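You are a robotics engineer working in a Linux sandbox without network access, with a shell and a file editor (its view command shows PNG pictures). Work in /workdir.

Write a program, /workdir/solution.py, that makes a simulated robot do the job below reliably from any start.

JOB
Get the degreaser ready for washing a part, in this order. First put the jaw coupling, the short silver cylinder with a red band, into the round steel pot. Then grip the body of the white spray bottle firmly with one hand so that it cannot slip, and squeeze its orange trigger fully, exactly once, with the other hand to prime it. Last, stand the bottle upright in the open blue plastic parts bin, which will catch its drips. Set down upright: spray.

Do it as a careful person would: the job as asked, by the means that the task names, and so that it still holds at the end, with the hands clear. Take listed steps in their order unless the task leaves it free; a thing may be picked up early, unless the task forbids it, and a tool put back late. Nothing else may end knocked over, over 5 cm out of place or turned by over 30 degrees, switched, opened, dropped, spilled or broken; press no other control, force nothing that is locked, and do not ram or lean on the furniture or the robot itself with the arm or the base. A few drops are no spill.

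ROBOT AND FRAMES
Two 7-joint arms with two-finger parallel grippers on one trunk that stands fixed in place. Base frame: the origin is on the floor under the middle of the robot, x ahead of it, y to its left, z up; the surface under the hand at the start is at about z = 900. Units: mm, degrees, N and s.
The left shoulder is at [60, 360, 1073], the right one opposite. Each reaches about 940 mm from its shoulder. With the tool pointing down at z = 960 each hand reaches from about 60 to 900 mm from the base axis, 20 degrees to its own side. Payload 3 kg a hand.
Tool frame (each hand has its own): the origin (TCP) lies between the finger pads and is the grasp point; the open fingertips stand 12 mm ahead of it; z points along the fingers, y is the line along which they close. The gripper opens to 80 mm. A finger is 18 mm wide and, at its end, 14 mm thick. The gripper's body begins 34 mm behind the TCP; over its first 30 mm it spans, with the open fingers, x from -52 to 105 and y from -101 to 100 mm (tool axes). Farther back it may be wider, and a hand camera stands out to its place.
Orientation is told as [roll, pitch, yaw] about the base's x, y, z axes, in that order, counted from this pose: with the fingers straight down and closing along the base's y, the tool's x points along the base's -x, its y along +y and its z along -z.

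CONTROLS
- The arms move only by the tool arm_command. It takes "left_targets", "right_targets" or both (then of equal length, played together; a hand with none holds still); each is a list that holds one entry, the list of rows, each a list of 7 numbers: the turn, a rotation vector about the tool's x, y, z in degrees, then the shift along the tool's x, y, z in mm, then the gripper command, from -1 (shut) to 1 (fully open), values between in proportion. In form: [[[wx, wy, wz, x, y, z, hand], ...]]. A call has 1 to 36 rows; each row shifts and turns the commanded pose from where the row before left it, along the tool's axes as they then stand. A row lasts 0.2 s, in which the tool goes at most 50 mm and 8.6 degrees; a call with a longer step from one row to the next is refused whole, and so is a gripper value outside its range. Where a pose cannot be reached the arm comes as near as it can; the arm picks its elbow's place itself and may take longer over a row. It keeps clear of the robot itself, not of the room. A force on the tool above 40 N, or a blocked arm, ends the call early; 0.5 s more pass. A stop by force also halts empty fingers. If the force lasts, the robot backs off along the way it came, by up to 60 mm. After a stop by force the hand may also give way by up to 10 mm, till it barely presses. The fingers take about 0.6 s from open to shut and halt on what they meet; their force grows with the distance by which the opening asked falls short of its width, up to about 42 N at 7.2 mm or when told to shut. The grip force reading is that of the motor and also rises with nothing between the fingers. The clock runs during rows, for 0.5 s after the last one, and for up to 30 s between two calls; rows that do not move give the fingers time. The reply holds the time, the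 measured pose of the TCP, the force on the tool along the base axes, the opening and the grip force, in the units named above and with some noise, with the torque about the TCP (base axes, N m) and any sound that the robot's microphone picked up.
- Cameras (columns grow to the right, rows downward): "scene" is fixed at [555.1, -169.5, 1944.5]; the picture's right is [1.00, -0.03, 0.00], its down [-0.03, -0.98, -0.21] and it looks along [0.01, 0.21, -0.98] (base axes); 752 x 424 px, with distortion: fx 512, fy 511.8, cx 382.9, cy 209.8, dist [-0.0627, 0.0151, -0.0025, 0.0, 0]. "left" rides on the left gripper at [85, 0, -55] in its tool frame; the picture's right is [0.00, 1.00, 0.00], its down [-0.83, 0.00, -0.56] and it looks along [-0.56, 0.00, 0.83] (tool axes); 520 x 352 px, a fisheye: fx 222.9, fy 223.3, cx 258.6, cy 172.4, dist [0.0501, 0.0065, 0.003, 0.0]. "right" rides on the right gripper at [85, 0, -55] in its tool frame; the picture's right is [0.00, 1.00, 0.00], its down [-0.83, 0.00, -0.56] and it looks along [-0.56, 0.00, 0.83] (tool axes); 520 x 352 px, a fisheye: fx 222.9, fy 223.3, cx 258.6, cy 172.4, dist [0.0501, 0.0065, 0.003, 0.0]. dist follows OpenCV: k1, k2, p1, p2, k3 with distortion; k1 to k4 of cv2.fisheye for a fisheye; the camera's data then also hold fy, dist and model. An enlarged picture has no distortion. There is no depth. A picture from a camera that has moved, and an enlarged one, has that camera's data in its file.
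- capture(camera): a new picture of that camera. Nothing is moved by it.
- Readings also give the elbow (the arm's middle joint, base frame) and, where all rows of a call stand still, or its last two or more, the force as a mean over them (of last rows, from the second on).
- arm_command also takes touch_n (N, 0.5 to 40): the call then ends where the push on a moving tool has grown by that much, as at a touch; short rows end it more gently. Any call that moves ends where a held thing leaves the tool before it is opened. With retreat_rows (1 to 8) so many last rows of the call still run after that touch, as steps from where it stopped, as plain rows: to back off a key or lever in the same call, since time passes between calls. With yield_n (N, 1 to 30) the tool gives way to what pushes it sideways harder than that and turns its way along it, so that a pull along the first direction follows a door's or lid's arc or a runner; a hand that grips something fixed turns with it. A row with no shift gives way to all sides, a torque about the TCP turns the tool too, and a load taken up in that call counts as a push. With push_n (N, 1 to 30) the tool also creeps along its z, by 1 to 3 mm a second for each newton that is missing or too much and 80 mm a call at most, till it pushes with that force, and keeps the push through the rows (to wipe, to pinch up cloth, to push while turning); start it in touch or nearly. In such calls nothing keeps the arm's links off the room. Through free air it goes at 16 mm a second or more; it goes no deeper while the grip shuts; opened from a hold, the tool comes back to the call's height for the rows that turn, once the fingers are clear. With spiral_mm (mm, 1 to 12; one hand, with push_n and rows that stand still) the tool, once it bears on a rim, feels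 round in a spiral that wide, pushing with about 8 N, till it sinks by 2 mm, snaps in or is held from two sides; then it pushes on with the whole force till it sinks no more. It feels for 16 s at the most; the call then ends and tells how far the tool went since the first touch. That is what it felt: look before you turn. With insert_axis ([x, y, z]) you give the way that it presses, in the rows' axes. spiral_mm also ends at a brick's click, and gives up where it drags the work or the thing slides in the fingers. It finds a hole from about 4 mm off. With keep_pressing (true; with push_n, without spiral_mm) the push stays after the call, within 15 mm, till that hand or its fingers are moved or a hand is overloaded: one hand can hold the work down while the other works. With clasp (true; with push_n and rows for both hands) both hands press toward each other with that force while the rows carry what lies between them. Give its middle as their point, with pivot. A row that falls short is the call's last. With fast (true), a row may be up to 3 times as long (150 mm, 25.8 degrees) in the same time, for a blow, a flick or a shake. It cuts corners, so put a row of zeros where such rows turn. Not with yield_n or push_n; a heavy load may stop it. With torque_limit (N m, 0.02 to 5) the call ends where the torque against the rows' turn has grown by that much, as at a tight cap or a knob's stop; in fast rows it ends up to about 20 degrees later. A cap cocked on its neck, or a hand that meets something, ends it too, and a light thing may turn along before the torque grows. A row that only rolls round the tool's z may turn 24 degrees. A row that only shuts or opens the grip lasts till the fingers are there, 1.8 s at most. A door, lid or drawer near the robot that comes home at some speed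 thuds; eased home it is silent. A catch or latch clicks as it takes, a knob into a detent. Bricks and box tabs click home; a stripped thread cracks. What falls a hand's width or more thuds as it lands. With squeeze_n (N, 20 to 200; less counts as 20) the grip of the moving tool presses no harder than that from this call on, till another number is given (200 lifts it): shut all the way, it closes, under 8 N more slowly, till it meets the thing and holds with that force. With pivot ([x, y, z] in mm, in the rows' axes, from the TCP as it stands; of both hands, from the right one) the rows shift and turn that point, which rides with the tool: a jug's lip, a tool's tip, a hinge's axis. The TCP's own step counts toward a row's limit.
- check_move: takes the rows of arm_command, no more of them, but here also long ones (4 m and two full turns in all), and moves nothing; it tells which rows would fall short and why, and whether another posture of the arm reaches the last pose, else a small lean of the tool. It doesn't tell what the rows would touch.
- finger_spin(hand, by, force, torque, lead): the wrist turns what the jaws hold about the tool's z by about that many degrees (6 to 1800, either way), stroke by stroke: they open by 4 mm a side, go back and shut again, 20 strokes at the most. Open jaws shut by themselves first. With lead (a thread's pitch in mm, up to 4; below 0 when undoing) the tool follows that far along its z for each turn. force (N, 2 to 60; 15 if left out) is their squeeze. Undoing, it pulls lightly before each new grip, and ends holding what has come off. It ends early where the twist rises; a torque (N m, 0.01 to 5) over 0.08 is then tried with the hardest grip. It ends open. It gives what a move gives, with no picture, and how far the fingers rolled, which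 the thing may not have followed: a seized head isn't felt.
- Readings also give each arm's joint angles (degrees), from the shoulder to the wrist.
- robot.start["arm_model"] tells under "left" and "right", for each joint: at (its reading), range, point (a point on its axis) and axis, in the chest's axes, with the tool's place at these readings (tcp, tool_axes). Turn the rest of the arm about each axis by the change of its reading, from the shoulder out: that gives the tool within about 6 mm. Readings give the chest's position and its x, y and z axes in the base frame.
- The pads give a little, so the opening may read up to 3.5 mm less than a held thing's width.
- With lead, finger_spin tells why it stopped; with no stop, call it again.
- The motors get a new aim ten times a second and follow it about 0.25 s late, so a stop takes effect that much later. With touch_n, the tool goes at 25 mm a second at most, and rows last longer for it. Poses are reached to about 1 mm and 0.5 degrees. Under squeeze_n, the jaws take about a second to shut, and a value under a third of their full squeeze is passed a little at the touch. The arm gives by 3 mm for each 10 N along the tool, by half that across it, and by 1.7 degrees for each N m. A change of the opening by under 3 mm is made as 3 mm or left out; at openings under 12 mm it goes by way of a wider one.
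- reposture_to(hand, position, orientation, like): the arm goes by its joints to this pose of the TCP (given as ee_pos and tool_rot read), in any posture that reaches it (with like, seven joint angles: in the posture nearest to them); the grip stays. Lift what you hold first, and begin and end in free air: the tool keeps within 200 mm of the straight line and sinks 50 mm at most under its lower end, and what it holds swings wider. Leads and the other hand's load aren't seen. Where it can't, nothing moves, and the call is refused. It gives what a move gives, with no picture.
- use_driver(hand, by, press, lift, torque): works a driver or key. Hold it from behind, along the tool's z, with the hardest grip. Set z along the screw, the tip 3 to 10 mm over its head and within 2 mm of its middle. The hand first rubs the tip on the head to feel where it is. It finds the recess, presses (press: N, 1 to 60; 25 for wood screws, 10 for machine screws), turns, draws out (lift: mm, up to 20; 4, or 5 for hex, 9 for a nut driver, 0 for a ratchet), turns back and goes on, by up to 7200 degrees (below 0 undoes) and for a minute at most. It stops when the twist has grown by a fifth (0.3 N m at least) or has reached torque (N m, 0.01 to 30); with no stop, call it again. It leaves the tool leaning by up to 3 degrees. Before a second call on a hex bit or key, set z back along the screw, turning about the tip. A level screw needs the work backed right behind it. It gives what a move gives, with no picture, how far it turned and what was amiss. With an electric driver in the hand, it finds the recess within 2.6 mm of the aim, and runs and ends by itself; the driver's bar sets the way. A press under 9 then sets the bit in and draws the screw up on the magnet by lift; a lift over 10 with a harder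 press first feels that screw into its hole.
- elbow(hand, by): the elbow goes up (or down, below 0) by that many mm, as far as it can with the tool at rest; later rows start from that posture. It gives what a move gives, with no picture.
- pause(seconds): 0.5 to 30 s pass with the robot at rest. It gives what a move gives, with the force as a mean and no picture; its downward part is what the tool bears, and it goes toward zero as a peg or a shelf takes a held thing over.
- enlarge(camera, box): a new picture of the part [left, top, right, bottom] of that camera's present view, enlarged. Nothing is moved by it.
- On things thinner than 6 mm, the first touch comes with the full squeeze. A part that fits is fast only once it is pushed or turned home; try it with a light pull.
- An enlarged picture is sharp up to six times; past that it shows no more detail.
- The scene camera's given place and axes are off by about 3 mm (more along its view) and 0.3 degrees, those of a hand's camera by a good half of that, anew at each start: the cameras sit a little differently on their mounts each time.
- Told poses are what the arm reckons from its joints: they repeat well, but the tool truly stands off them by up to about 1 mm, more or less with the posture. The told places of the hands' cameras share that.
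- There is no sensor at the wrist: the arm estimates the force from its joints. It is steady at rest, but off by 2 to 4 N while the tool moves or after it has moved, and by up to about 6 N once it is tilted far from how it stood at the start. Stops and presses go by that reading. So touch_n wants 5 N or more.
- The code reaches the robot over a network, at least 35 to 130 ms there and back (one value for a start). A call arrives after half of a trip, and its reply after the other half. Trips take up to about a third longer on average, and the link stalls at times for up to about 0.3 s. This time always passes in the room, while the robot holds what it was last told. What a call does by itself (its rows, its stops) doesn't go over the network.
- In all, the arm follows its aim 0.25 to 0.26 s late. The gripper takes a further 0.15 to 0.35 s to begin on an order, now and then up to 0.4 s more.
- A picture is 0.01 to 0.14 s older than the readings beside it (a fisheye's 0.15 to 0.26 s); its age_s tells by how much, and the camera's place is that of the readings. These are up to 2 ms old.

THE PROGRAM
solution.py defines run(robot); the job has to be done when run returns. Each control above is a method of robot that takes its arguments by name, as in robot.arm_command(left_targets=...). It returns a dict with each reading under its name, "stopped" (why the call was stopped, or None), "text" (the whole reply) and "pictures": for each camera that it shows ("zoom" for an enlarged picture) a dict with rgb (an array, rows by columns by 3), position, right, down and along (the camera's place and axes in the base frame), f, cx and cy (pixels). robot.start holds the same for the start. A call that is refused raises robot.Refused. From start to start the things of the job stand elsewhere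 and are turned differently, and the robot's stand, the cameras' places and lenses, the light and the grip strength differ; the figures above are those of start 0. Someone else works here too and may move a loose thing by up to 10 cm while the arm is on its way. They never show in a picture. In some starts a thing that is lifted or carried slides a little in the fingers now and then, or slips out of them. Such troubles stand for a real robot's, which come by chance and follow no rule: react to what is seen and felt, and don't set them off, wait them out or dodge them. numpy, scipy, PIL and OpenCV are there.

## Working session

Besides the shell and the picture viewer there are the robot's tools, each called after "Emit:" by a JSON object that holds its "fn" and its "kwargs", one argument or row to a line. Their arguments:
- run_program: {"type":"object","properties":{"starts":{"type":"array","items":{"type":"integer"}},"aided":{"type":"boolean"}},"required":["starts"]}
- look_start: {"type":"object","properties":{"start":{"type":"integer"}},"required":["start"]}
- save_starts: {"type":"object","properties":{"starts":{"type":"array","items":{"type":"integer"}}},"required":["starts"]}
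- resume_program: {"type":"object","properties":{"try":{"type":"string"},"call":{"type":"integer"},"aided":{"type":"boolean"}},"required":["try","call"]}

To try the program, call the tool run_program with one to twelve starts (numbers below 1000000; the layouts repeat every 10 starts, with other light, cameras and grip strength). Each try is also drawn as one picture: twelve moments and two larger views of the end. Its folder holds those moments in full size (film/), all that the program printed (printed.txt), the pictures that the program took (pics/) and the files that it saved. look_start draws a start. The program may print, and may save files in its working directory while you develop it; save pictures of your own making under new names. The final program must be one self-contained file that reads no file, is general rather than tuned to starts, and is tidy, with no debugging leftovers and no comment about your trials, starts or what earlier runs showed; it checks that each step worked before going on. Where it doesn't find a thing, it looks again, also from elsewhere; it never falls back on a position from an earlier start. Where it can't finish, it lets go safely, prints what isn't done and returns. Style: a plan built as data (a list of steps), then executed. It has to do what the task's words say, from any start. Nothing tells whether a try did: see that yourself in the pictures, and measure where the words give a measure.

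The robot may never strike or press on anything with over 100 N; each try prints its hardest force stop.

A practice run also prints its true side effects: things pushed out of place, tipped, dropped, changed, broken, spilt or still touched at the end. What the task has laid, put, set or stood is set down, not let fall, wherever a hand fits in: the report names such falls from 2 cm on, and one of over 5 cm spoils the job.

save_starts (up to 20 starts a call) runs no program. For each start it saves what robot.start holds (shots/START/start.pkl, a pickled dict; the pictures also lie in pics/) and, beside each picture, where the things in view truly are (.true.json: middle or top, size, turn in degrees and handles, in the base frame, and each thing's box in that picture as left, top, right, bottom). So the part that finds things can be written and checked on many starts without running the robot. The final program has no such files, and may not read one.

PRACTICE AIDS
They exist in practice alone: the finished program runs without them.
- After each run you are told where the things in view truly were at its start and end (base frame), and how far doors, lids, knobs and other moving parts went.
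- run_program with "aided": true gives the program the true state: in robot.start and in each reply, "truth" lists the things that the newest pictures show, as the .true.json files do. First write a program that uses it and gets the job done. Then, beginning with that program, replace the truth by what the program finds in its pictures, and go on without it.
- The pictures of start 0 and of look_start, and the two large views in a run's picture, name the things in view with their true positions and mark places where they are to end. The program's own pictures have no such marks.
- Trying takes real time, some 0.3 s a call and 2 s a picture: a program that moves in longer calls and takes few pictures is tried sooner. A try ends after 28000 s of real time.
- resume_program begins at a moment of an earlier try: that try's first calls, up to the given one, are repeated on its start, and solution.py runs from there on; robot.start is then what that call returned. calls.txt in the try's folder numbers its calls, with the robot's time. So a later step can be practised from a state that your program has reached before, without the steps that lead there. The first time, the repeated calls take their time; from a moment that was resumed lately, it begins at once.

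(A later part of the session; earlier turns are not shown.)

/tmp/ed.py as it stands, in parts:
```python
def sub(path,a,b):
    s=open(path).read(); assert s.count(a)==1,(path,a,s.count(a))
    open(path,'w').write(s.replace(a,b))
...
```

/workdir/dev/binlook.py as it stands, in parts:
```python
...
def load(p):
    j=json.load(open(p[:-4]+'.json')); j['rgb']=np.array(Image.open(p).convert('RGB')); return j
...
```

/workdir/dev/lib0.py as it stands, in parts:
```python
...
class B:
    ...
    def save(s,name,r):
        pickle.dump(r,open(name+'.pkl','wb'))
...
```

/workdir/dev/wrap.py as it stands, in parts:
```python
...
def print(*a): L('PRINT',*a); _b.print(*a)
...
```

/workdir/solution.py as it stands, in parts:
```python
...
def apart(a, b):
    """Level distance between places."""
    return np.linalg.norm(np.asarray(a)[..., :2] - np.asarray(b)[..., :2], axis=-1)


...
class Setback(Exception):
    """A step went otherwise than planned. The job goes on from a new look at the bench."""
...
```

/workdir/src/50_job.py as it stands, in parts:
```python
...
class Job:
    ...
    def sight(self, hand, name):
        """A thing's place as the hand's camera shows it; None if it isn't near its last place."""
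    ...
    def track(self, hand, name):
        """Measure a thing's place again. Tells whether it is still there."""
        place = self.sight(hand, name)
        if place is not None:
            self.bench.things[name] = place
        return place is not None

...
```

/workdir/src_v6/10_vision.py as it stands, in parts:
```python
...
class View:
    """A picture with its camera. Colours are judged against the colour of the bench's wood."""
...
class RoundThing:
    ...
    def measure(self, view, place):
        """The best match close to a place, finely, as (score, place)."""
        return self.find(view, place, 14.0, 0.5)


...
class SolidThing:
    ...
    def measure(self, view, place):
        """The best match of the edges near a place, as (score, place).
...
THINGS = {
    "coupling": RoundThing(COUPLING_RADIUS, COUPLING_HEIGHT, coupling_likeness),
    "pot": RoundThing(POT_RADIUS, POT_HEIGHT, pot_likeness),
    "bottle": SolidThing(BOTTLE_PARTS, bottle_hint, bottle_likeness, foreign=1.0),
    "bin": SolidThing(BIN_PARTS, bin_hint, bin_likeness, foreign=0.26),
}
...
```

Emit:
{"fn": "run_program", "kwargs": {
  "starts": [180,181,182,183,184,185,186,187,188,189,192,202]
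}}

```text
start 180: the program ran to its end; ended at 325 s after 192 calls; force stops 0; side effects: none; picture: runs/056_start180/film.png
truly, at the start (base frame, mm): jaw coupling middle [775.0, -229.0, 928.0], turned 113.0 degrees; oil pot middle [574.0, 49.0, 940.0], turned -29.0 degrees; degreaser spray middle [752.0, 116.0, 1035.0], turned 1.0 degrees; degreaser spray trigger middle [715.0, 115.0, 1125.0], turned to -0.0 degrees (shut 0.0, open 20.0); blue parts bin top [635.0, 256.0, 904.0], turned -98.0 degrees; sponge middle [420.0, -220.0, 916.0]; housing blank middle [400.0, -20.0, 915.0], turned -79.0 degrees; housing blank middle [400.0, 220.0, 915.0], turned -93.0 degrees; belt pulley middle [591.0, -320.0, 915.0], turned -93.0 degrees; housing blank middle [400.0, 100.0, 915.0], turned -86.0 degrees; blue parts bin middle [635.0, 256.0, 945.0], turned -98.0 degrees
truly, at the end (base frame, mm): jaw coupling middle [573.0, 48.0, 934.0], turned 135.0 degrees; oil pot middle [574.0, 49.0, 940.0], turned -29.0 degrees; degreaser spray middle [631.0, 257.0, 1039.0], turned -29.0 degrees; degreaser spray trigger middle [599.0, 275.0, 1129.0], turned to -0.0 degrees (shut 0.0, open 20.0); bow shackle middle [400.0, -506.0, 910.0], turned -93.0 degrees; housing blank middle [400.0, 220.0, 915.0], turned -93.0 degrees; bow shackle middle [520.0, -506.0, 910.0], turned -86.0 degrees; sponge middle [420.0, -220.0, 916.0]
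truly, parts that move: degreaser spray trigger turns from 0 (shut) to 20 (open) degrees: -0 at the start, -0 to 20 on the way, -0 at the end; main bench screw drawer slides from 0 (shut) to 400 (open) mm: 0 at the start, 0 to 0 on the way, 0 at the end
Done: put the jaw coupling into the pot
Done: hold the bottle and squeeze its trigger once
Done: stand the bottle in the bin

start 181: the program ran to its end; ended at 325 s after 193 calls; force stops 0; side effects: none; picture: runs/056_start181/film.png
truly, at the start (base frame, mm): jaw coupling middle [690.0, -462.0, 928.0], turned 85.0 degrees; oil pot middle [616.0, -112.0, 940.0], turned -19.0 degrees; degreaser spray middle [796.0, -220.0, 1035.0], turned 179.0 degrees; degreaser spray trigger middle [833.0, -221.0, 1125.0], turned to -0.0 degrees (shut 0.0, open 20.0); blue parts bin top [626.0, 244.0, 904.0], turned 126.0 degrees; belt pulley middle [600.0, -456.0, 915.0], turned -93.0 degrees; blue parts bin middle [626.0, 244.0, 945.0], turned 126.0 degrees; sponge middle [370.0, -270.0, 916.0]; housing blank middle [350.0, 50.0, 915.0], turned -86.0 degrees; housing blank middle [350.0, 170.0, 915.0], turned -93.0 degrees; bow shackle middle [470.0, -556.0, 910.0], turned -86.0 degrees; hand file middle [750.0, -550.0, 911.0], turned -93.0 degrees; housing blank middle [350.0, -70.0, 915.0], turned -79.0 degrees; bow shackle middle [350.0, -556.0, 910.0], turned -93.0 degrees
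truly, at the end (base frame, mm): jaw coupling middle [617.0, -111.0, 934.0], turned 120.0 degrees; oil pot middle [616.0, -112.0, 940.0], turned -19.0 degrees; degreaser spray middle [632.0, 245.0, 1039.0], turned -139.0 degrees; degreaser spray trigger middle [660.0, 269.0, 1129.0], turned to -0.0 degrees (shut 0.0, open 20.0); bow shackle middle [350.0, -556.0, 910.0], turned -93.0 degrees; sponge middle [370.0, -270.0, 916.0]; bow shackle middle [470.0, -556.0, 910.0], turned -86.0 degrees
truly, parts that move: degreaser spray trigger turns from 0 (shut) to 20 (open) degrees: -0 at the start, -0 to 20 on the way, -0 at the end
Done: put the jaw coupling into the pot
Done: hold the bottle and squeeze its trigger once
Done: stand the bottle in the bin

start 182: the program ran to its end; ended at 251 s after 155 calls; force stops 0; side effects: none; picture: runs/056_start182/film.png
truly, at the start (base frame, mm): jaw coupling middle [705.0, -166.0, 928.0], turned -61.0 degrees; oil pot middle [559.0, 322.0, 940.0], turned 90.0 degrees; degreaser spray middle [818.0, -140.0, 1035.0], turned -99.0 degrees; degreaser spray trigger middle [824.0, -103.0, 1125.0], turned to -0.0 degrees (shut 0.0, open 20.0); blue parts bin top [702.0, 117.0, 904.0], turned -20.0 degrees; belt pulley middle [600.0, -321.0, 915.0], turned -93.0 degrees; blue parts bin middle [702.0, 117.0, 945.0], turned -20.0 degrees; hand file middle [750.0, -450.0, 911.0], turned -93.0 degrees; bow shackle middle [470.0, -456.0, 910.0], turned -86.0 degrees; sponge middle [370.0, -170.0, 916.0]; housing blank middle [350.0, 270.0, 915.0], turned -93.0 degrees; housing blank middle [350.0, 150.0, 915.0], turned -86.0 degrees; bow shackle middle [350.0, -456.0, 910.0], turned -93.0 degrees
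truly, at the end (base frame, mm): jaw coupling middle [557.0, 322.0, 934.0], turned -1.0 degrees; oil pot middle [559.0, 322.0, 940.0], turned 90.0 degrees; degreaser spray middle [699.0, 120.0, 1039.0], turned -79.0 degrees; degreaser spray trigger middle [692.0, 156.0, 1129.0], turned to -0.0 degrees (shut 0.0, open 20.0); blue parts bin top [702.0, 117.0, 904.0], turned -20.0 degrees; bow shackle middle [350.0, -456.0, 910.0], turned -93.0 degrees; housing blank middle [350.0, 270.0, 915.0], turned -93.0 degrees; bow shackle middle [470.0, -456.0, 910.0], turned -86.0 degrees
truly, parts that move: degreaser spray trigger turns from 0 (shut) to 20 (open) degrees: -0 at the start, -0 to 20 on the way, -0 at the end
Done: put the jaw coupling into the pot
Done: hold the bottle and squeeze its trigger once
Done: stand the bottle in the bin

start 183: the program ran to its end; ended at 560 s after 318 calls; force stops 0; side effects: none; picture: runs/056_start183/film.png
truly, at the start (base frame, mm): jaw coupling middle [756.0, -225.0, 928.0], turned -11.0 degrees; oil pot middle [569.0, 132.0, 940.0], turned -155.0 degrees; degreaser spray middle [799.0, 96.0, 1035.0], turned -8.0 degrees; degreaser spray trigger middle [762.0, 101.0, 1125.0], turned to -0.0 degrees (shut 0.0, open 20.0); blue parts bin top [908.0, 296.0, 904.0], turned 2.0 degrees; housing blank middle [400.0, 220.0, 915.0], turned -93.0 degrees; sponge middle [420.0, -220.0, 916.0]; housing blank middle [400.0, -20.0, 915.0], turned -79.0 degrees; housing blank middle [400.0, 100.0, 915.0], turned -86.0 degrees; belt pulley middle [650.0, -234.0, 915.0], turned -93.0 degrees
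truly, at the end (base frame, mm): jaw coupling middle [566.0, 131.0, 934.0], turned 90.0 degrees; oil pot middle [569.0, 132.0, 940.0], turned -155.0 degrees; degreaser spray middle [912.0, 293.0, 1039.0], turned 105.0 degrees; degreaser spray trigger middle [921.0, 257.0, 1129.0], turned to -0.0 degrees (shut 0.0, open 20.0); bow shackle middle [400.0, -506.0, 910.0], turned -93.0 degrees; housing blank middle [400.0, 220.0, 915.0], turned -93.0 degrees; bow shackle middle [520.0, -506.0, 910.0], turned -86.0 degrees; sponge middle [420.0, -220.0, 916.0]
truly, parts that move: degreaser spray trigger turns from 0 (shut) to 20 (open) degrees: -0 at the start, -0 to 20 on the way, -0 at the end; main bench screw drawer slides from 0 (shut) to 400 (open) mm: 0 at the start, 0 to 0 on the way, 0 at the end
Setback: the right hand was stopped in row 7 (right hand): the held thing left the tool; the commanded pose is now the measured one
Setback: the right hand was stopped in row 10 (right hand): the held thing left the tool; the commanded pose is now the measured one
Setback: the right hand was stopped in row 11 (right hand): the held thing left the tool; the commanded pose is now the measured one
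Done: put the jaw coupling into the pot
Done: hold the bottle and squeeze its trigger once
Done: stand the bottle in the bin

start 184: the program ran to its end; ended at 348 s after 193 calls; force stops 0; side effects: none; picture: runs/056_start184/film.png
truly, at the start (base frame, mm): jaw coupling middle [713.0, -268.0, 928.0], turned -34.0 degrees; oil pot middle [631.0, -39.0, 940.0], turned -26.0 degrees; degreaser spray middle [792.0, -142.0, 1035.0], turned -75.0 degrees; degreaser spray trigger middle [783.0, -106.0, 1125.0], turned to -0.0 degrees (shut 0.0, open 20.0); blue parts bin top [849.0, 167.0, 904.0], turned 77.0 degrees; sponge middle [370.0, -220.0, 916.0]; belt pulley middle [600.0, -399.0, 915.0], turned -93.0 degrees; blue parts bin middle [849.0, 167.0, 945.0], turned 77.0 degrees; bow shackle middle [470.0, -506.0, 910.0], turned -86.0 degrees; bow shackle middle [350.0, -506.0, 910.0], turned -93.0 degrees; housing blank middle [350.0, 220.0, 915.0], turned -93.0 degrees; housing blank middle [350.0, 100.0, 915.0], turned -86.0 degrees
truly, at the end (base frame, mm): jaw coupling middle [632.0, -41.0, 934.0], turned 29.0 degrees; oil pot middle [631.0, -39.0, 940.0], turned -26.0 degrees; degreaser spray middle [848.0, 167.0, 1039.0], turned 11.0 degrees; degreaser spray trigger middle [812.0, 160.0, 1129.0], turned to -0.0 degrees (shut 0.0, open 20.0); bow shackle middle [350.0, -506.0, 910.0], turned -93.0 degrees; bow shackle middle [470.0, -506.0, 910.0], turned -86.0 degrees; housing blank middle [350.0, 220.0, 915.0], turned -93.0 degrees; sponge middle [370.0, -220.0, 916.0]
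truly, parts that move: degreaser spray trigger turns from 0 (shut) to 20 (open) degrees: -0 at the start, -0 to 20 on the way, -0 at the end
Done: put the jaw coupling into the pot
Done: hold the bottle and squeeze its trigger once
Done: stand the bottle in the bin

start 185: the program ran to its end; ended at 356 s after 210 calls; force stops 0; side effects: none; picture: runs/056_start185/film.png
truly, at the start (base frame, mm): jaw coupling middle [633.0, -123.0, 928.0], turned -78.0 degrees; oil pot middle [642.0, 31.0, 940.0], turned 53.0 degrees; degreaser spray middle [758.0, -119.0, 1035.0], turned -178.0 degrees; degreaser spray trigger middle [795.0, -118.0, 1125.0], turned to -0.0 degrees (shut 0.0, open 20.0); blue parts bin top [812.0, 240.0, 904.0], turned -160.0 degrees; blue parts bin middle [812.0, 240.0, 945.0], turned -160.0 degrees; sponge middle [420.0, -220.0, 916.0]; belt pulley middle [650.0, -406.0, 915.0], turned -93.0 degrees; bow shackle middle [520.0, -506.0, 910.0], turned -86.0 degrees; housing blank middle [400.0, 220.0, 915.0], turned -93.0 degrees; housing blank middle [400.0, 100.0, 915.0], turned -86.0 degrees; bow shackle middle [400.0, -506.0, 910.0], turned -93.0 degrees; housing blank middle [400.0, -20.0, 915.0], turned -79.0 degrees
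truly, at the end (base frame, mm): jaw coupling middle [641.0, 30.0, 934.0], turned -44.0 degrees; oil pot middle [642.0, 31.0, 940.0], turned 54.0 degrees; degreaser spray middle [812.0, 231.0, 1039.0], turned 144.0 degrees; degreaser spray trigger middle [842.0, 210.0, 1129.0], turned to -0.0 degrees (shut 0.0, open 20.0); blue parts bin top [812.0, 240.0, 904.0], turned -159.0 degrees; bow shackle middle [400.0, -506.0, 910.0], turned -93.0 degrees; housing blank middle [400.0, 220.0, 915.0], turned -93.0 degrees; bow shackle middle [520.0, -506.0, 910.0], turned -86.0 degrees; sponge middle [420.0, -220.0, 916.0]
truly, parts that move: degreaser spray trigger turns from 0 (shut) to 20 (open) degrees: -0 at the start, -0 to 20 on the way, -0 at the end; main bench screw drawer slides from 0 (shut) to 400 (open) mm: 0 at the start, 0 to 0 on the way, 0 at the end
Setback: the coupling is no longer where it was
Done: put the jaw coupling into the pot
Done: hold the bottle and squeeze its trigger once
Done: stand the bottle in the bin

start 186: the program ran to its end; ended at 323 s after 186 calls; force stops 0; side effects: none; picture: runs/056_start186/film.png
truly, at the start (base frame, mm): jaw coupling middle [773.0, -247.0, 928.0], turned -154.0 degrees; oil pot middle [523.0, -22.0, 940.0], turned 19.0 degrees; degreaser spray middle [721.0, 122.0, 1035.0], turned -177.0 degrees; degreaser spray trigger middle [758.0, 124.0, 1125.0], turned to -0.0 degrees (shut 0.0, open 20.0); blue parts bin top [502.0, 312.0, 904.0], turned -168.0 degrees; blue parts bin middle [502.0, 312.0, 945.0], turned -168.0 degrees; housing blank middle [350.0, 220.0, 915.0], turned -93.0 degrees; housing blank middle [350.0, 100.0, 915.0], turned -86.0 degrees; sponge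 middle [370.0, -220.0, 916.0]; housing blank middle [350.0, -20.0, 915.0], turned -79.0 degrees; belt pulley middle [600.0, -261.0, 915.0], turned -93.0 degrees
truly, at the end (base frame, mm): jaw coupling middle [525.0, -28.0, 934.0], turned -136.0 degrees; oil pot middle [525.0, -25.0, 940.0], turned 19.0 degrees; degreaser spray middle [504.0, 316.0, 1039.0], turned -109.0 degrees; degreaser spray trigger middle [516.0, 351.0, 1129.0], turned to -0.0 degrees (shut 0.0, open 20.0); blue parts bin top [502.0, 312.0, 904.0], turned -168.0 degrees; bow shackle middle [350.0, -506.0, 910.0], turned -93.0 degrees; bow shackle middle [470.0, -506.0, 910.0], turned -86.0 degrees; housing blank middle [350.0, 220.0, 915.0], turned -93.0 degrees; sponge middle [370.0, -220.0, 916.0]; blue parts bin middle [502.0, 312.0, 945.0], turned -168.0 degrees
truly, parts that move: degreaser spray trigger turns from 0 (shut) to 20 (open) degrees: -0 at the start, -0 to 20 on the way, -0 at the end
Done: put the jaw coupling into the pot
Done: hold the bottle and squeeze its trigger once
Done: stand the bottle in the bin

start 187: the program ran to its end; ended at 327 s after 196 calls; force stops 0; side effects: none; picture: runs/056_start187/film.png
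truly, at the start (base frame, mm): jaw coupling middle [749.0, -318.0, 928.0], turned -164.0 degrees; oil pot middle [695.0, -194.0, 940.0], turned -6.0 degrees; degreaser spray middle [574.0, -213.0, 1035.0], turned 121.0 degrees; degreaser spray trigger middle [593.0, -245.0, 1125.0], turned to -0.0 degrees (shut 0.0, open 20.0); blue parts bin top [718.0, 249.0, 904.0], turned 144.0 degrees; sponge middle [420.0, -220.0, 916.0]; housing blank middle [400.0, 100.0, 915.0], turned -86.0 degrees; bow shackle middle [520.0, -506.0, 910.0], turned -86.0 degrees; bow shackle middle [400.0, -506.0, 910.0], turned -93.0 degrees; housing blank middle [400.0, -20.0, 915.0], turned -79.0 degrees; housing blank middle [400.0, 220.0, 915.0], turned -93.0 degrees; blue parts bin middle [718.0, 249.0, 945.0], turned 144.0 degrees; belt pulley middle [650.0, -472.0, 915.0], turned -93.0 degrees
truly, at the end (base frame, mm): jaw coupling middle [694.0, -193.0, 934.0], turned 164.0 degrees; oil pot middle [695.0, -195.0, 940.0], turned -6.0 degrees; degreaser spray middle [716.0, 244.0, 1039.0], turned 72.0 degrees; degreaser spray trigger middle [705.0, 209.0, 1129.0], turned to -0.0 degrees (shut 0.0, open 20.0); bow shackle middle [400.0, -506.0, 910.0], turned -93.0 degrees; housing blank middle [400.0, 220.0, 915.0], turned -93.0 degrees; bow shackle middle [520.0, -506.0, 910.0], turned -86.0 degrees; sponge middle [420.0, -220.0, 916.0]
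truly, parts that move: degreaser spray trigger turns from 0 (shut) to 20 (open) degrees: -0 at the start, -0 to 20 on the way, -0 at the end; main bench screw drawer slides from 0 (shut) to 400 (open) mm: 0 at the start, 0 to 0 on the way, 0 at the end; main bench gauge drawer slides from 0 (shut) to 400 (open) mm: 0 at the start, 0 to 0 on the way, 0 at the end
Done: put the jaw coupling into the pot
Done: hold the bottle and squeeze its trigger once
Done: stand the bottle in the bin

start 188: the program ran to its end; ended at 336 s after 199 calls; force stops 0; side effects: none; picture: runs/056_start188/film.png
truly, at the start (base frame, mm): jaw coupling middle [649.0, 133.0, 928.0], turned -96.0 degrees; oil pot middle [611.0, 271.0, 940.0], turned -123.0 degrees; degreaser spray middle [756.0, 94.0, 1035.0], turned -146.0 degrees; degreaser spray trigger middle [787.0, 115.0, 1125.0], turned to -0.0 degrees (shut 0.0, open 20.0); blue parts bin top [874.0, 326.0, 904.0], turned -112.0 degrees; housing blank middle [450.0, 270.0, 915.0], turned -93.0 degrees; housing blank middle [450.0, 30.0, 915.0], turned -79.0 degrees; sponge middle [470.0, -170.0, 916.0]; housing blank middle [450.0, 150.0, 915.0], turned -86.0 degrees; belt pulley middle [700.0, -166.0, 915.0], turned -93.0 degrees
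truly, at the end (base frame, mm): jaw coupling middle [613.0, 264.0, 934.0], turned -136.0 degrees; oil pot middle [610.0, 270.0, 940.0], turned -124.0 degrees; degreaser spray middle [873.0, 322.0, 1039.0], turned 175.0 degrees; degreaser spray trigger middle [910.0, 319.0, 1129.0], turned to -0.0 degrees (shut 0.0, open 20.0); bow shackle middle [450.0, -456.0, 910.0], turned -93.0 degrees; housing blank middle [450.0, 270.0, 915.0], turned -93.0 degrees
truly, parts that move: degreaser spray trigger turns from 0 (shut) to 20 (open) degrees: -0 at the start, -0 to 20 on the way, -0 at the end; main bench screw drawer slides from 0 (shut) to 400 (open) mm: 0 at the start, 0 to 0 on the way, 0 at the end
Done: put the jaw coupling into the pot
Done: hold the bottle and squeeze its trigger once
Done: stand the bottle in the bin

start 189: the program ran to its end; ended at 411 s after 254 calls; force stops 0; side effects: none; picture: runs/056_start189/film.png
truly, at the start (base frame, mm): jaw coupling middle [770.0, -253.0, 928.0], turned -48.0 degrees; oil pot middle [469.0, 163.0, 940.0], turned 77.0 degrees; degreaser spray middle [706.0, -118.0, 1035.0], turned -170.0 degrees; degreaser spray trigger middle [743.0, -111.0, 1125.0], turned to -0.0 degrees (shut 0.0, open 20.0); blue parts bin top [675.0, 209.0, 904.0], turned -15.0 degrees; blue parts bin middle [675.0, 209.0, 945.0], turned -15.0 degrees; housing blank middle [350.0, 170.0, 915.0], turned -93.0 degrees; belt pulley middle [600.0, -253.0, 915.0], turned -93.0 degrees; housing blank middle [350.0, 50.0, 915.0], turned -86.0 degrees; sponge middle [370.0, -270.0, 916.0]; housing blank middle [350.0, -70.0, 915.0], turned -79.0 degrees; bow shackle middle [470.0, -556.0, 910.0], turned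 -86.0 degrees; hand file middle [750.0, -550.0, 911.0], turned -93.0 degrees
truly, at the end (base frame, mm): jaw coupling middle [468.0, 160.0, 934.0], turned -43.0 degrees; oil pot middle [469.0, 163.0, 940.0], turned 78.0 degrees; degreaser spray middle [678.0, 212.0, 1039.0], turned -135.0 degrees; degreaser spray trigger middle [704.0, 238.0, 1129.0], turned to -0.0 degrees (shut 0.0, open 20.0); blue parts bin top [675.0, 209.0, 904.0], turned -15.0 degrees; bow shackle middle [350.0, -556.0, 910.0], turned -93.0 degrees; sponge middle [370.0, -270.0, 916.0]; bow shackle middle [470.0, -556.0, 910.0], turned -86.0 degrees
truly, parts that move: degreaser spray trigger turns from 0 (shut) to 20 (open) degrees: -0 at the start, -0 to 20 on the way, -0 at the end
Setback: the coupling is no longer where it was
Setback: the right hand was stopped in row 13 (right hand): the held thing left the tool; the commanded pose is now the measured one
Done: put the jaw coupling into the pot
Done: hold the bottle and squeeze its trigger once
Done: stand the bottle in the bin

start 192: the program ran to its end; ended at 259 s after 155 calls; force stops 0; side effects: none; picture: runs/056_start192/film.png
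truly, at the start (base frame, mm): jaw coupling middle [705.0, -166.0, 928.0], turned -61.0 degrees; oil pot middle [559.0, 322.0, 940.0], turned 90.0 degrees; degreaser spray middle [818.0, -140.0, 1035.0], turned -99.0 degrees; degreaser spray trigger middle [824.0, -103.0, 1125.0], turned to -0.0 degrees (shut 0.0, open 20.0); blue parts bin top [702.0, 117.0, 904.0], turned -20.0 degrees; belt pulley middle [600.0, -321.0, 915.0], turned -93.0 degrees; sponge middle [370.0, -170.0, 916.0]; bow shackle middle [470.0, -456.0, 910.0], turned -86.0 degrees; blue parts bin middle [702.0, 117.0, 945.0], turned -20.0 degrees; housing blank middle [350.0, 270.0, 915.0], turned -93.0 degrees; housing blank middle [350.0, 150.0, 915.0], turned -86.0 degrees; bow shackle middle [350.0, -456.0, 910.0], turned -93.0 degrees; hand file middle [750.0, -450.0, 911.0], turned -93.0 degrees; housing blank middle [350.0, 30.0, 915.0], turned -79.0 degrees
truly, at the end (base frame, mm): jaw coupling middle [559.0, 322.0, 934.0], turned 0.0 degrees; oil pot middle [559.0, 322.0, 940.0], turned 90.0 degrees; degreaser spray middle [703.0, 126.0, 1039.0], turned -87.0 degrees; degreaser spray trigger middle [701.0, 163.0, 1129.0], turned to -0.0 degrees (shut 0.0, open 20.0); blue parts bin top [702.0, 117.0, 904.0], turned -20.0 degrees; bow shackle middle [350.0, -456.0, 910.0], turned -93.0 degrees; housing blank middle [350.0, 270.0, 915.0], turned -93.0 degrees; bow shackle middle [470.0, -456.0, 910.0], turned -86.0 degrees
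truly, parts that move: degreaser spray trigger turns from 0 (shut) to 20 (open) degrees: -0 at the start, -0 to 20 on the way, -0 at the end
Done: put the jaw coupling into the pot
Done: hold the bottle and squeeze its trigger once
Done: stand the bottle in the bin

start 202: the program ran to its end; ended at 449 s after 263 calls; force stops 0; side effects: none; picture: runs/056_start202/film.png
truly, at the start (base frame, mm): jaw coupling middle [705.0, -166.0, 928.0], turned -61.0 degrees; oil pot middle [559.0, 322.0, 940.0], turned 90.0 degrees; degreaser spray middle [818.0, -140.0, 1035.0], turned -99.0 degrees; degreaser spray trigger middle [824.0, -103.0, 1125.0], turned to -0.0 degrees (shut 0.0, open 20.0); blue parts bin top [702.0, 117.0, 904.0], turned -20.0 degrees; belt pulley middle [600.0, -321.0, 915.0], turned -93.0 degrees; blue parts bin middle [702.0, 117.0, 945.0], turned -20.0 degrees; sponge middle [370.0, -170.0, 916.0]; bow shackle middle [470.0, -456.0, 910.0], turned -86.0 degrees; hand file middle [750.0, -450.0, 911.0], turned -93.0 degrees; housing blank middle [350.0, 150.0, 915.0], turned -86.0 degrees; bow shackle middle [350.0, -456.0, 910.0], turned -93.0 degrees; housing blank middle [350.0, 270.0, 915.0], turned -93.0 degrees; housing blank middle [350.0, 30.0, 915.0], turned -79.0 degrees
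truly, at the end (base frame, mm): jaw coupling middle [555.0, 320.0, 934.0], turned 73.0 degrees; oil pot middle [559.0, 321.0, 940.0], turned 90.0 degrees; degreaser spray middle [704.0, 116.0, 1039.0], turned -82.0 degrees; degreaser spray trigger middle [699.0, 152.0, 1129.0], turned to -0.0 degrees (shut 0.0, open 20.0); blue parts bin top [702.0, 117.0, 904.0], turned -20.0 degrees; bow shackle middle [350.0, -456.0, 910.0], turned -93.0 degrees; housing blank middle [350.0, 270.0, 915.0], turned -93.0 degrees; bow shackle middle [470.0, -456.0, 910.0], turned -86.0 degrees
truly, parts that move: degreaser spray trigger turns from 0 (shut) to 20 (open) degrees: -0 at the start, -0 to 20 on the way, -0 at the end
Setback: the coupling has shifted
Setback: the coupling has shifted
Setback: the coupling has shifted
Done: put the jaw coupling into the pot
Done: hold the bottle and squeeze its trigger once
Done: stand the bottle in the bin
```

```bash
cd /workdir; cmp solution.py solution_final_v5.py && echo final; cat > /tmp/c202.py <<'E'
import sys,json,glob; sys.path.insert(0,'/workdir')
import numpy as np
from PIL import Image
import solution as S
def pic(f):
    j=json.load(open(f)); j['rgb']=np.array(Image.open(f[:-5]+'.png').convert('RGB')); return j
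run=sys.argv[1]; true=np.array([float(sys.argv[2]),float(sys.argv[3]),900,0]); keep=[]
for f in sorted(glob.glob(f'/workdir/runs/{run}/pics/*_left.json')+glob.glob(f'/workdir/runs/{run}/pics/*_right.json')):
    j=pic(f); r,d,a=(np.array(j[k]) for k in('right','down','along'))
    x=-0.83*d-0.56*a; z=-0.56*d+0.83*a; tcp=np.array(j['position'])-85*x+55*z
    if tcp[2]<1075 and np.hypot(*(tcp-true[:3])[:2])<40:
        v=S.View(j); s,p=S.THINGS['coupling'].measure(v,true)
        print(f.split('/')[-1][:-5],np.round(tcp),'tilt',round(np.degrees(np.arcsin(min(1,-z[2])))),'score',round(float(s),2),'err',np.round((p-true)[:2],1))
        if tcp[2]<960: keep.append(j['rgb'])
if keep: Image.fromarray(np.hstack(keep[:3])).save('/tmp/p202.png')
E
python3 /tmp/c202.py 056_start202 705 -166; sed -n '/^class RoundThing/,/^class [A-QS-Z]/p' src/10_vision.py | head -70; sed -n '/^def coupling_likeness/,/^def pot/p' src/10_vision.py
```

```text
final
019_left [ 702. -172. 1063.] tilt 75 score 0.89 err [-1.9  0.1]
022_left [ 702. -167.  998.] tilt 75 score 0.84 err [ 1.6 -0.4]
026_left [ 705. -167.  952.] tilt 75 score 0.49 err [11.1 -8.4]
031_left [ 705. -167. 1062.] tilt 75 score 0.89 err [-1.9  0.1]
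050_left [ 702. -171. 1062.] tilt 75 score 0.9 err [-1.9  0.1]
054_left [ 703. -166.  998.] tilt 75 score 0.84 err [ 1.6 -0.4]
058_left [ 706. -167.  952.] tilt 75 score 0.48 err [11.1 -8.4]
062_left [ 705. -166. 1062.] tilt 75 score 0.9 err [-1.9 -0.4]
082_left [ 701. -172. 1062.] tilt 75 score 0.89 err [-1.9 -0.4]
085_left [ 703. -167.  997.] tilt 75 score 0.83 err [ 2.1 -0.4]
089_left [ 706. -166.  953.] tilt 75 score 0.49 err [11.1 -8.4]
093_left [ 706. -167. 1062.] tilt 75 score 0.89 err [-1.9  0.1]
111_right [ 703. -172. 1061.] tilt 90 score 0.92 err [-0.9 -0.9]
114_right [ 704. -167.  996.] tilt 90 score 0.92 err [-1.4 -0.4]
118_right [ 704. -167.  951.] tilt 90 score 0.79 err [-3.4  1.1]
class RoundThing:
    """A thing that is found by the rings that its round top shows."""

    def __init__(self, radius, height, likeness):
        self.radius, self.height, self.likeness = radius, height, likeness
        self.outline = np.array([[*(radius * unit(a))[:2], z]
                                 for a in range(0, 360, 30) for z in (0, height)])

    def find(self, view, near=None, radius=0.0, step=2.0):
        """The best match in the view as (score, place)."""
        foot = TABLE_Z if near is None else near[2]
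        grid = search_grid(near, radius + 1.4 * self.radius, foot + self.height, step)
        tones = view.tones(grid)
        score = self.likeness(lambda tone, *ring: ring_mean(tones[tone], step, *ring)
                              / np.maximum(ring_mean(tones["seen"], step, *ring), 0.6))
        if near is not None:
            score[apart(grid, near) > radius] = 0.0
        best, point = peaks(score, grid, 1, step)[0]
        return best, np.array([point[0], point[1], foot, 0.0])

    def confirm(self, view, place):
        """The best match near a place, as (score, place)."""
        return self.find(view, place, 22.0, 1.5)

    def measure(self, view, place):
        """The best match close to a place, finely, as (score, place)."""
        return self.find(view, place, 14.0, 0.5)


def coupling_likeness(ring):
    """A bright disc with a dark bore."""
    disc = (ring("white", 10, 23) + ring("grey", 10, 23)) / 2
    bore = np.tanh(ring("light", 8.5, 12) - ring("light", 3, 7.5))
    edge = np.maximum(ring("light", 21, 24.5) - ring("light", 25.5, 29), 0.0)
    return disc * np.maximum(bore, 0.0) ** 0.5 * (0.5 + 0.5 * np.tanh(3 * edge))


def pot_likeness(ring):
    """A grey disc with a thin bright rim."""
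    edge = np.maximum(ring("grey", 43, 48) - ring("grey", 49.5, 55), 0.0)
    rim = ring("light", 46.2, 48.2) - (ring("light", 42.5, 45.2) + ring("light", 49.2, 52)) / 2
    return ring("grey", 0, 43) ** 2 * edge ** 0.5 * (0.3 + 0.7 * np.tanh(5 * np.maximum(rim, 0.0)))


def climb(merit, place, steps, halvings):
    """Move a place uphill in ever smaller steps; a step of 0 holds that number."""
    moves = [move for move in np.diag(np.array(steps, float)) if move.any()]
    moves += [a + sign * b for i, a in enumerate(moves) for b in moves[:i] for sign in (1, -1)]
    place, best = np.array(place, float), merit(place)
    for level in range(halvings):
        for _ in range(8):
            before = best
            for move in moves:
                for trial in (place + move / 2 ** level, place - move / 2 ** level):
                    value = merit(trial)
                    if value > best:
                        place, best = trial, value
            if best == before:
                break
    place[3] = wrap(place[3])
    return place


class SolidThing:
def coupling_likeness(ring):
    """A bright disc with a dark bore."""
    disc = (ring("white", 10, 23) + ring("grey", 10, 23)) / 2
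    bore = np.tanh(ring("light", 8.5, 12) - ring("light", 3, 7.5))
    edge = np.maximum(ring("light", 21, 24.5) - ring("light", 25.5, 29), 0.0)
    return disc * np.maximum(bore, 0.0) ** 0.5 * (0.5 + 0.5 * np.tanh(3 * edge))


def pot_likeness(ring):
```

View /tmp/p202.png

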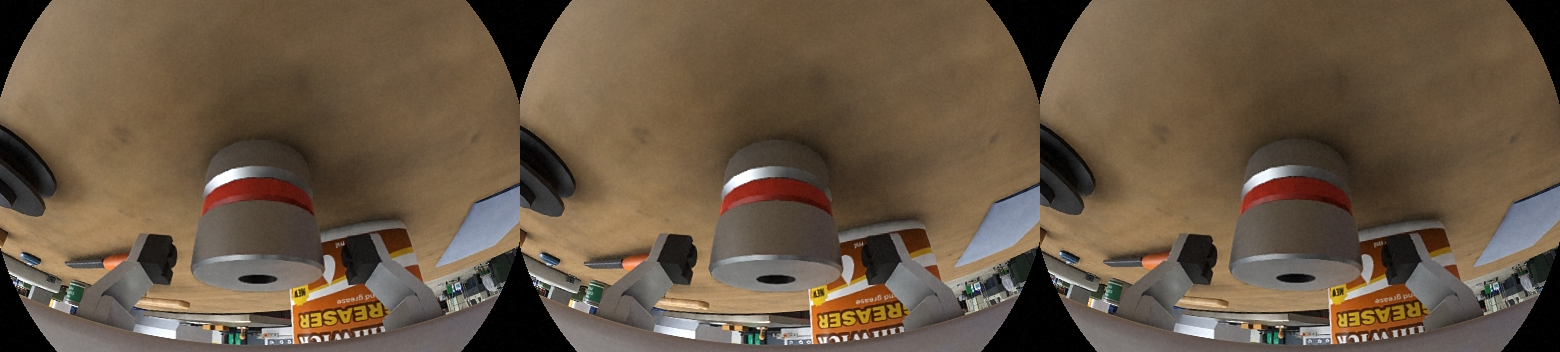

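```bash
cd /workdir; python3 - <<'E'
import sys; sys.path.insert(0,'/tmp')
from ed import *
sub('src/50_job.py','''        place = self.sight(hand, name)
        if place is not None and apart(place, self.bench.things[name]) > 12.0:
            raise Setback(f"the {name} has shifted")
''','''        if name == "bottle":  # the coupling's top is too nearly edge-on to be measured from here
            place = self.sight(hand, name)
            if place is not None and apart(place, self.bench.things[name]) > 12.0:
                raise Setback("the bottle has shifted")
''')
E
./build.sh; awk 'length>100' solution.py; diff solution_final_v5.py solution.py; cp solution.py solution_final_v6.py
```

```text
1539 solution.py
1279,1281c1279,1282
<         place = self.sight(hand, name)
<         if place is not None and apart(place, self.bench.things[name]) > 12.0:
<             raise Setback(f"the {name} has shifted")
---
>         if name == "bottle":  # the coupling's top is too nearly edge-on to be measured from here
>             place = self.sight(hand, name)
>             if place is not None and apart(place, self.bench.things[name]) > 12.0:
>                 raise Setback("the bottle has shifted")
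```

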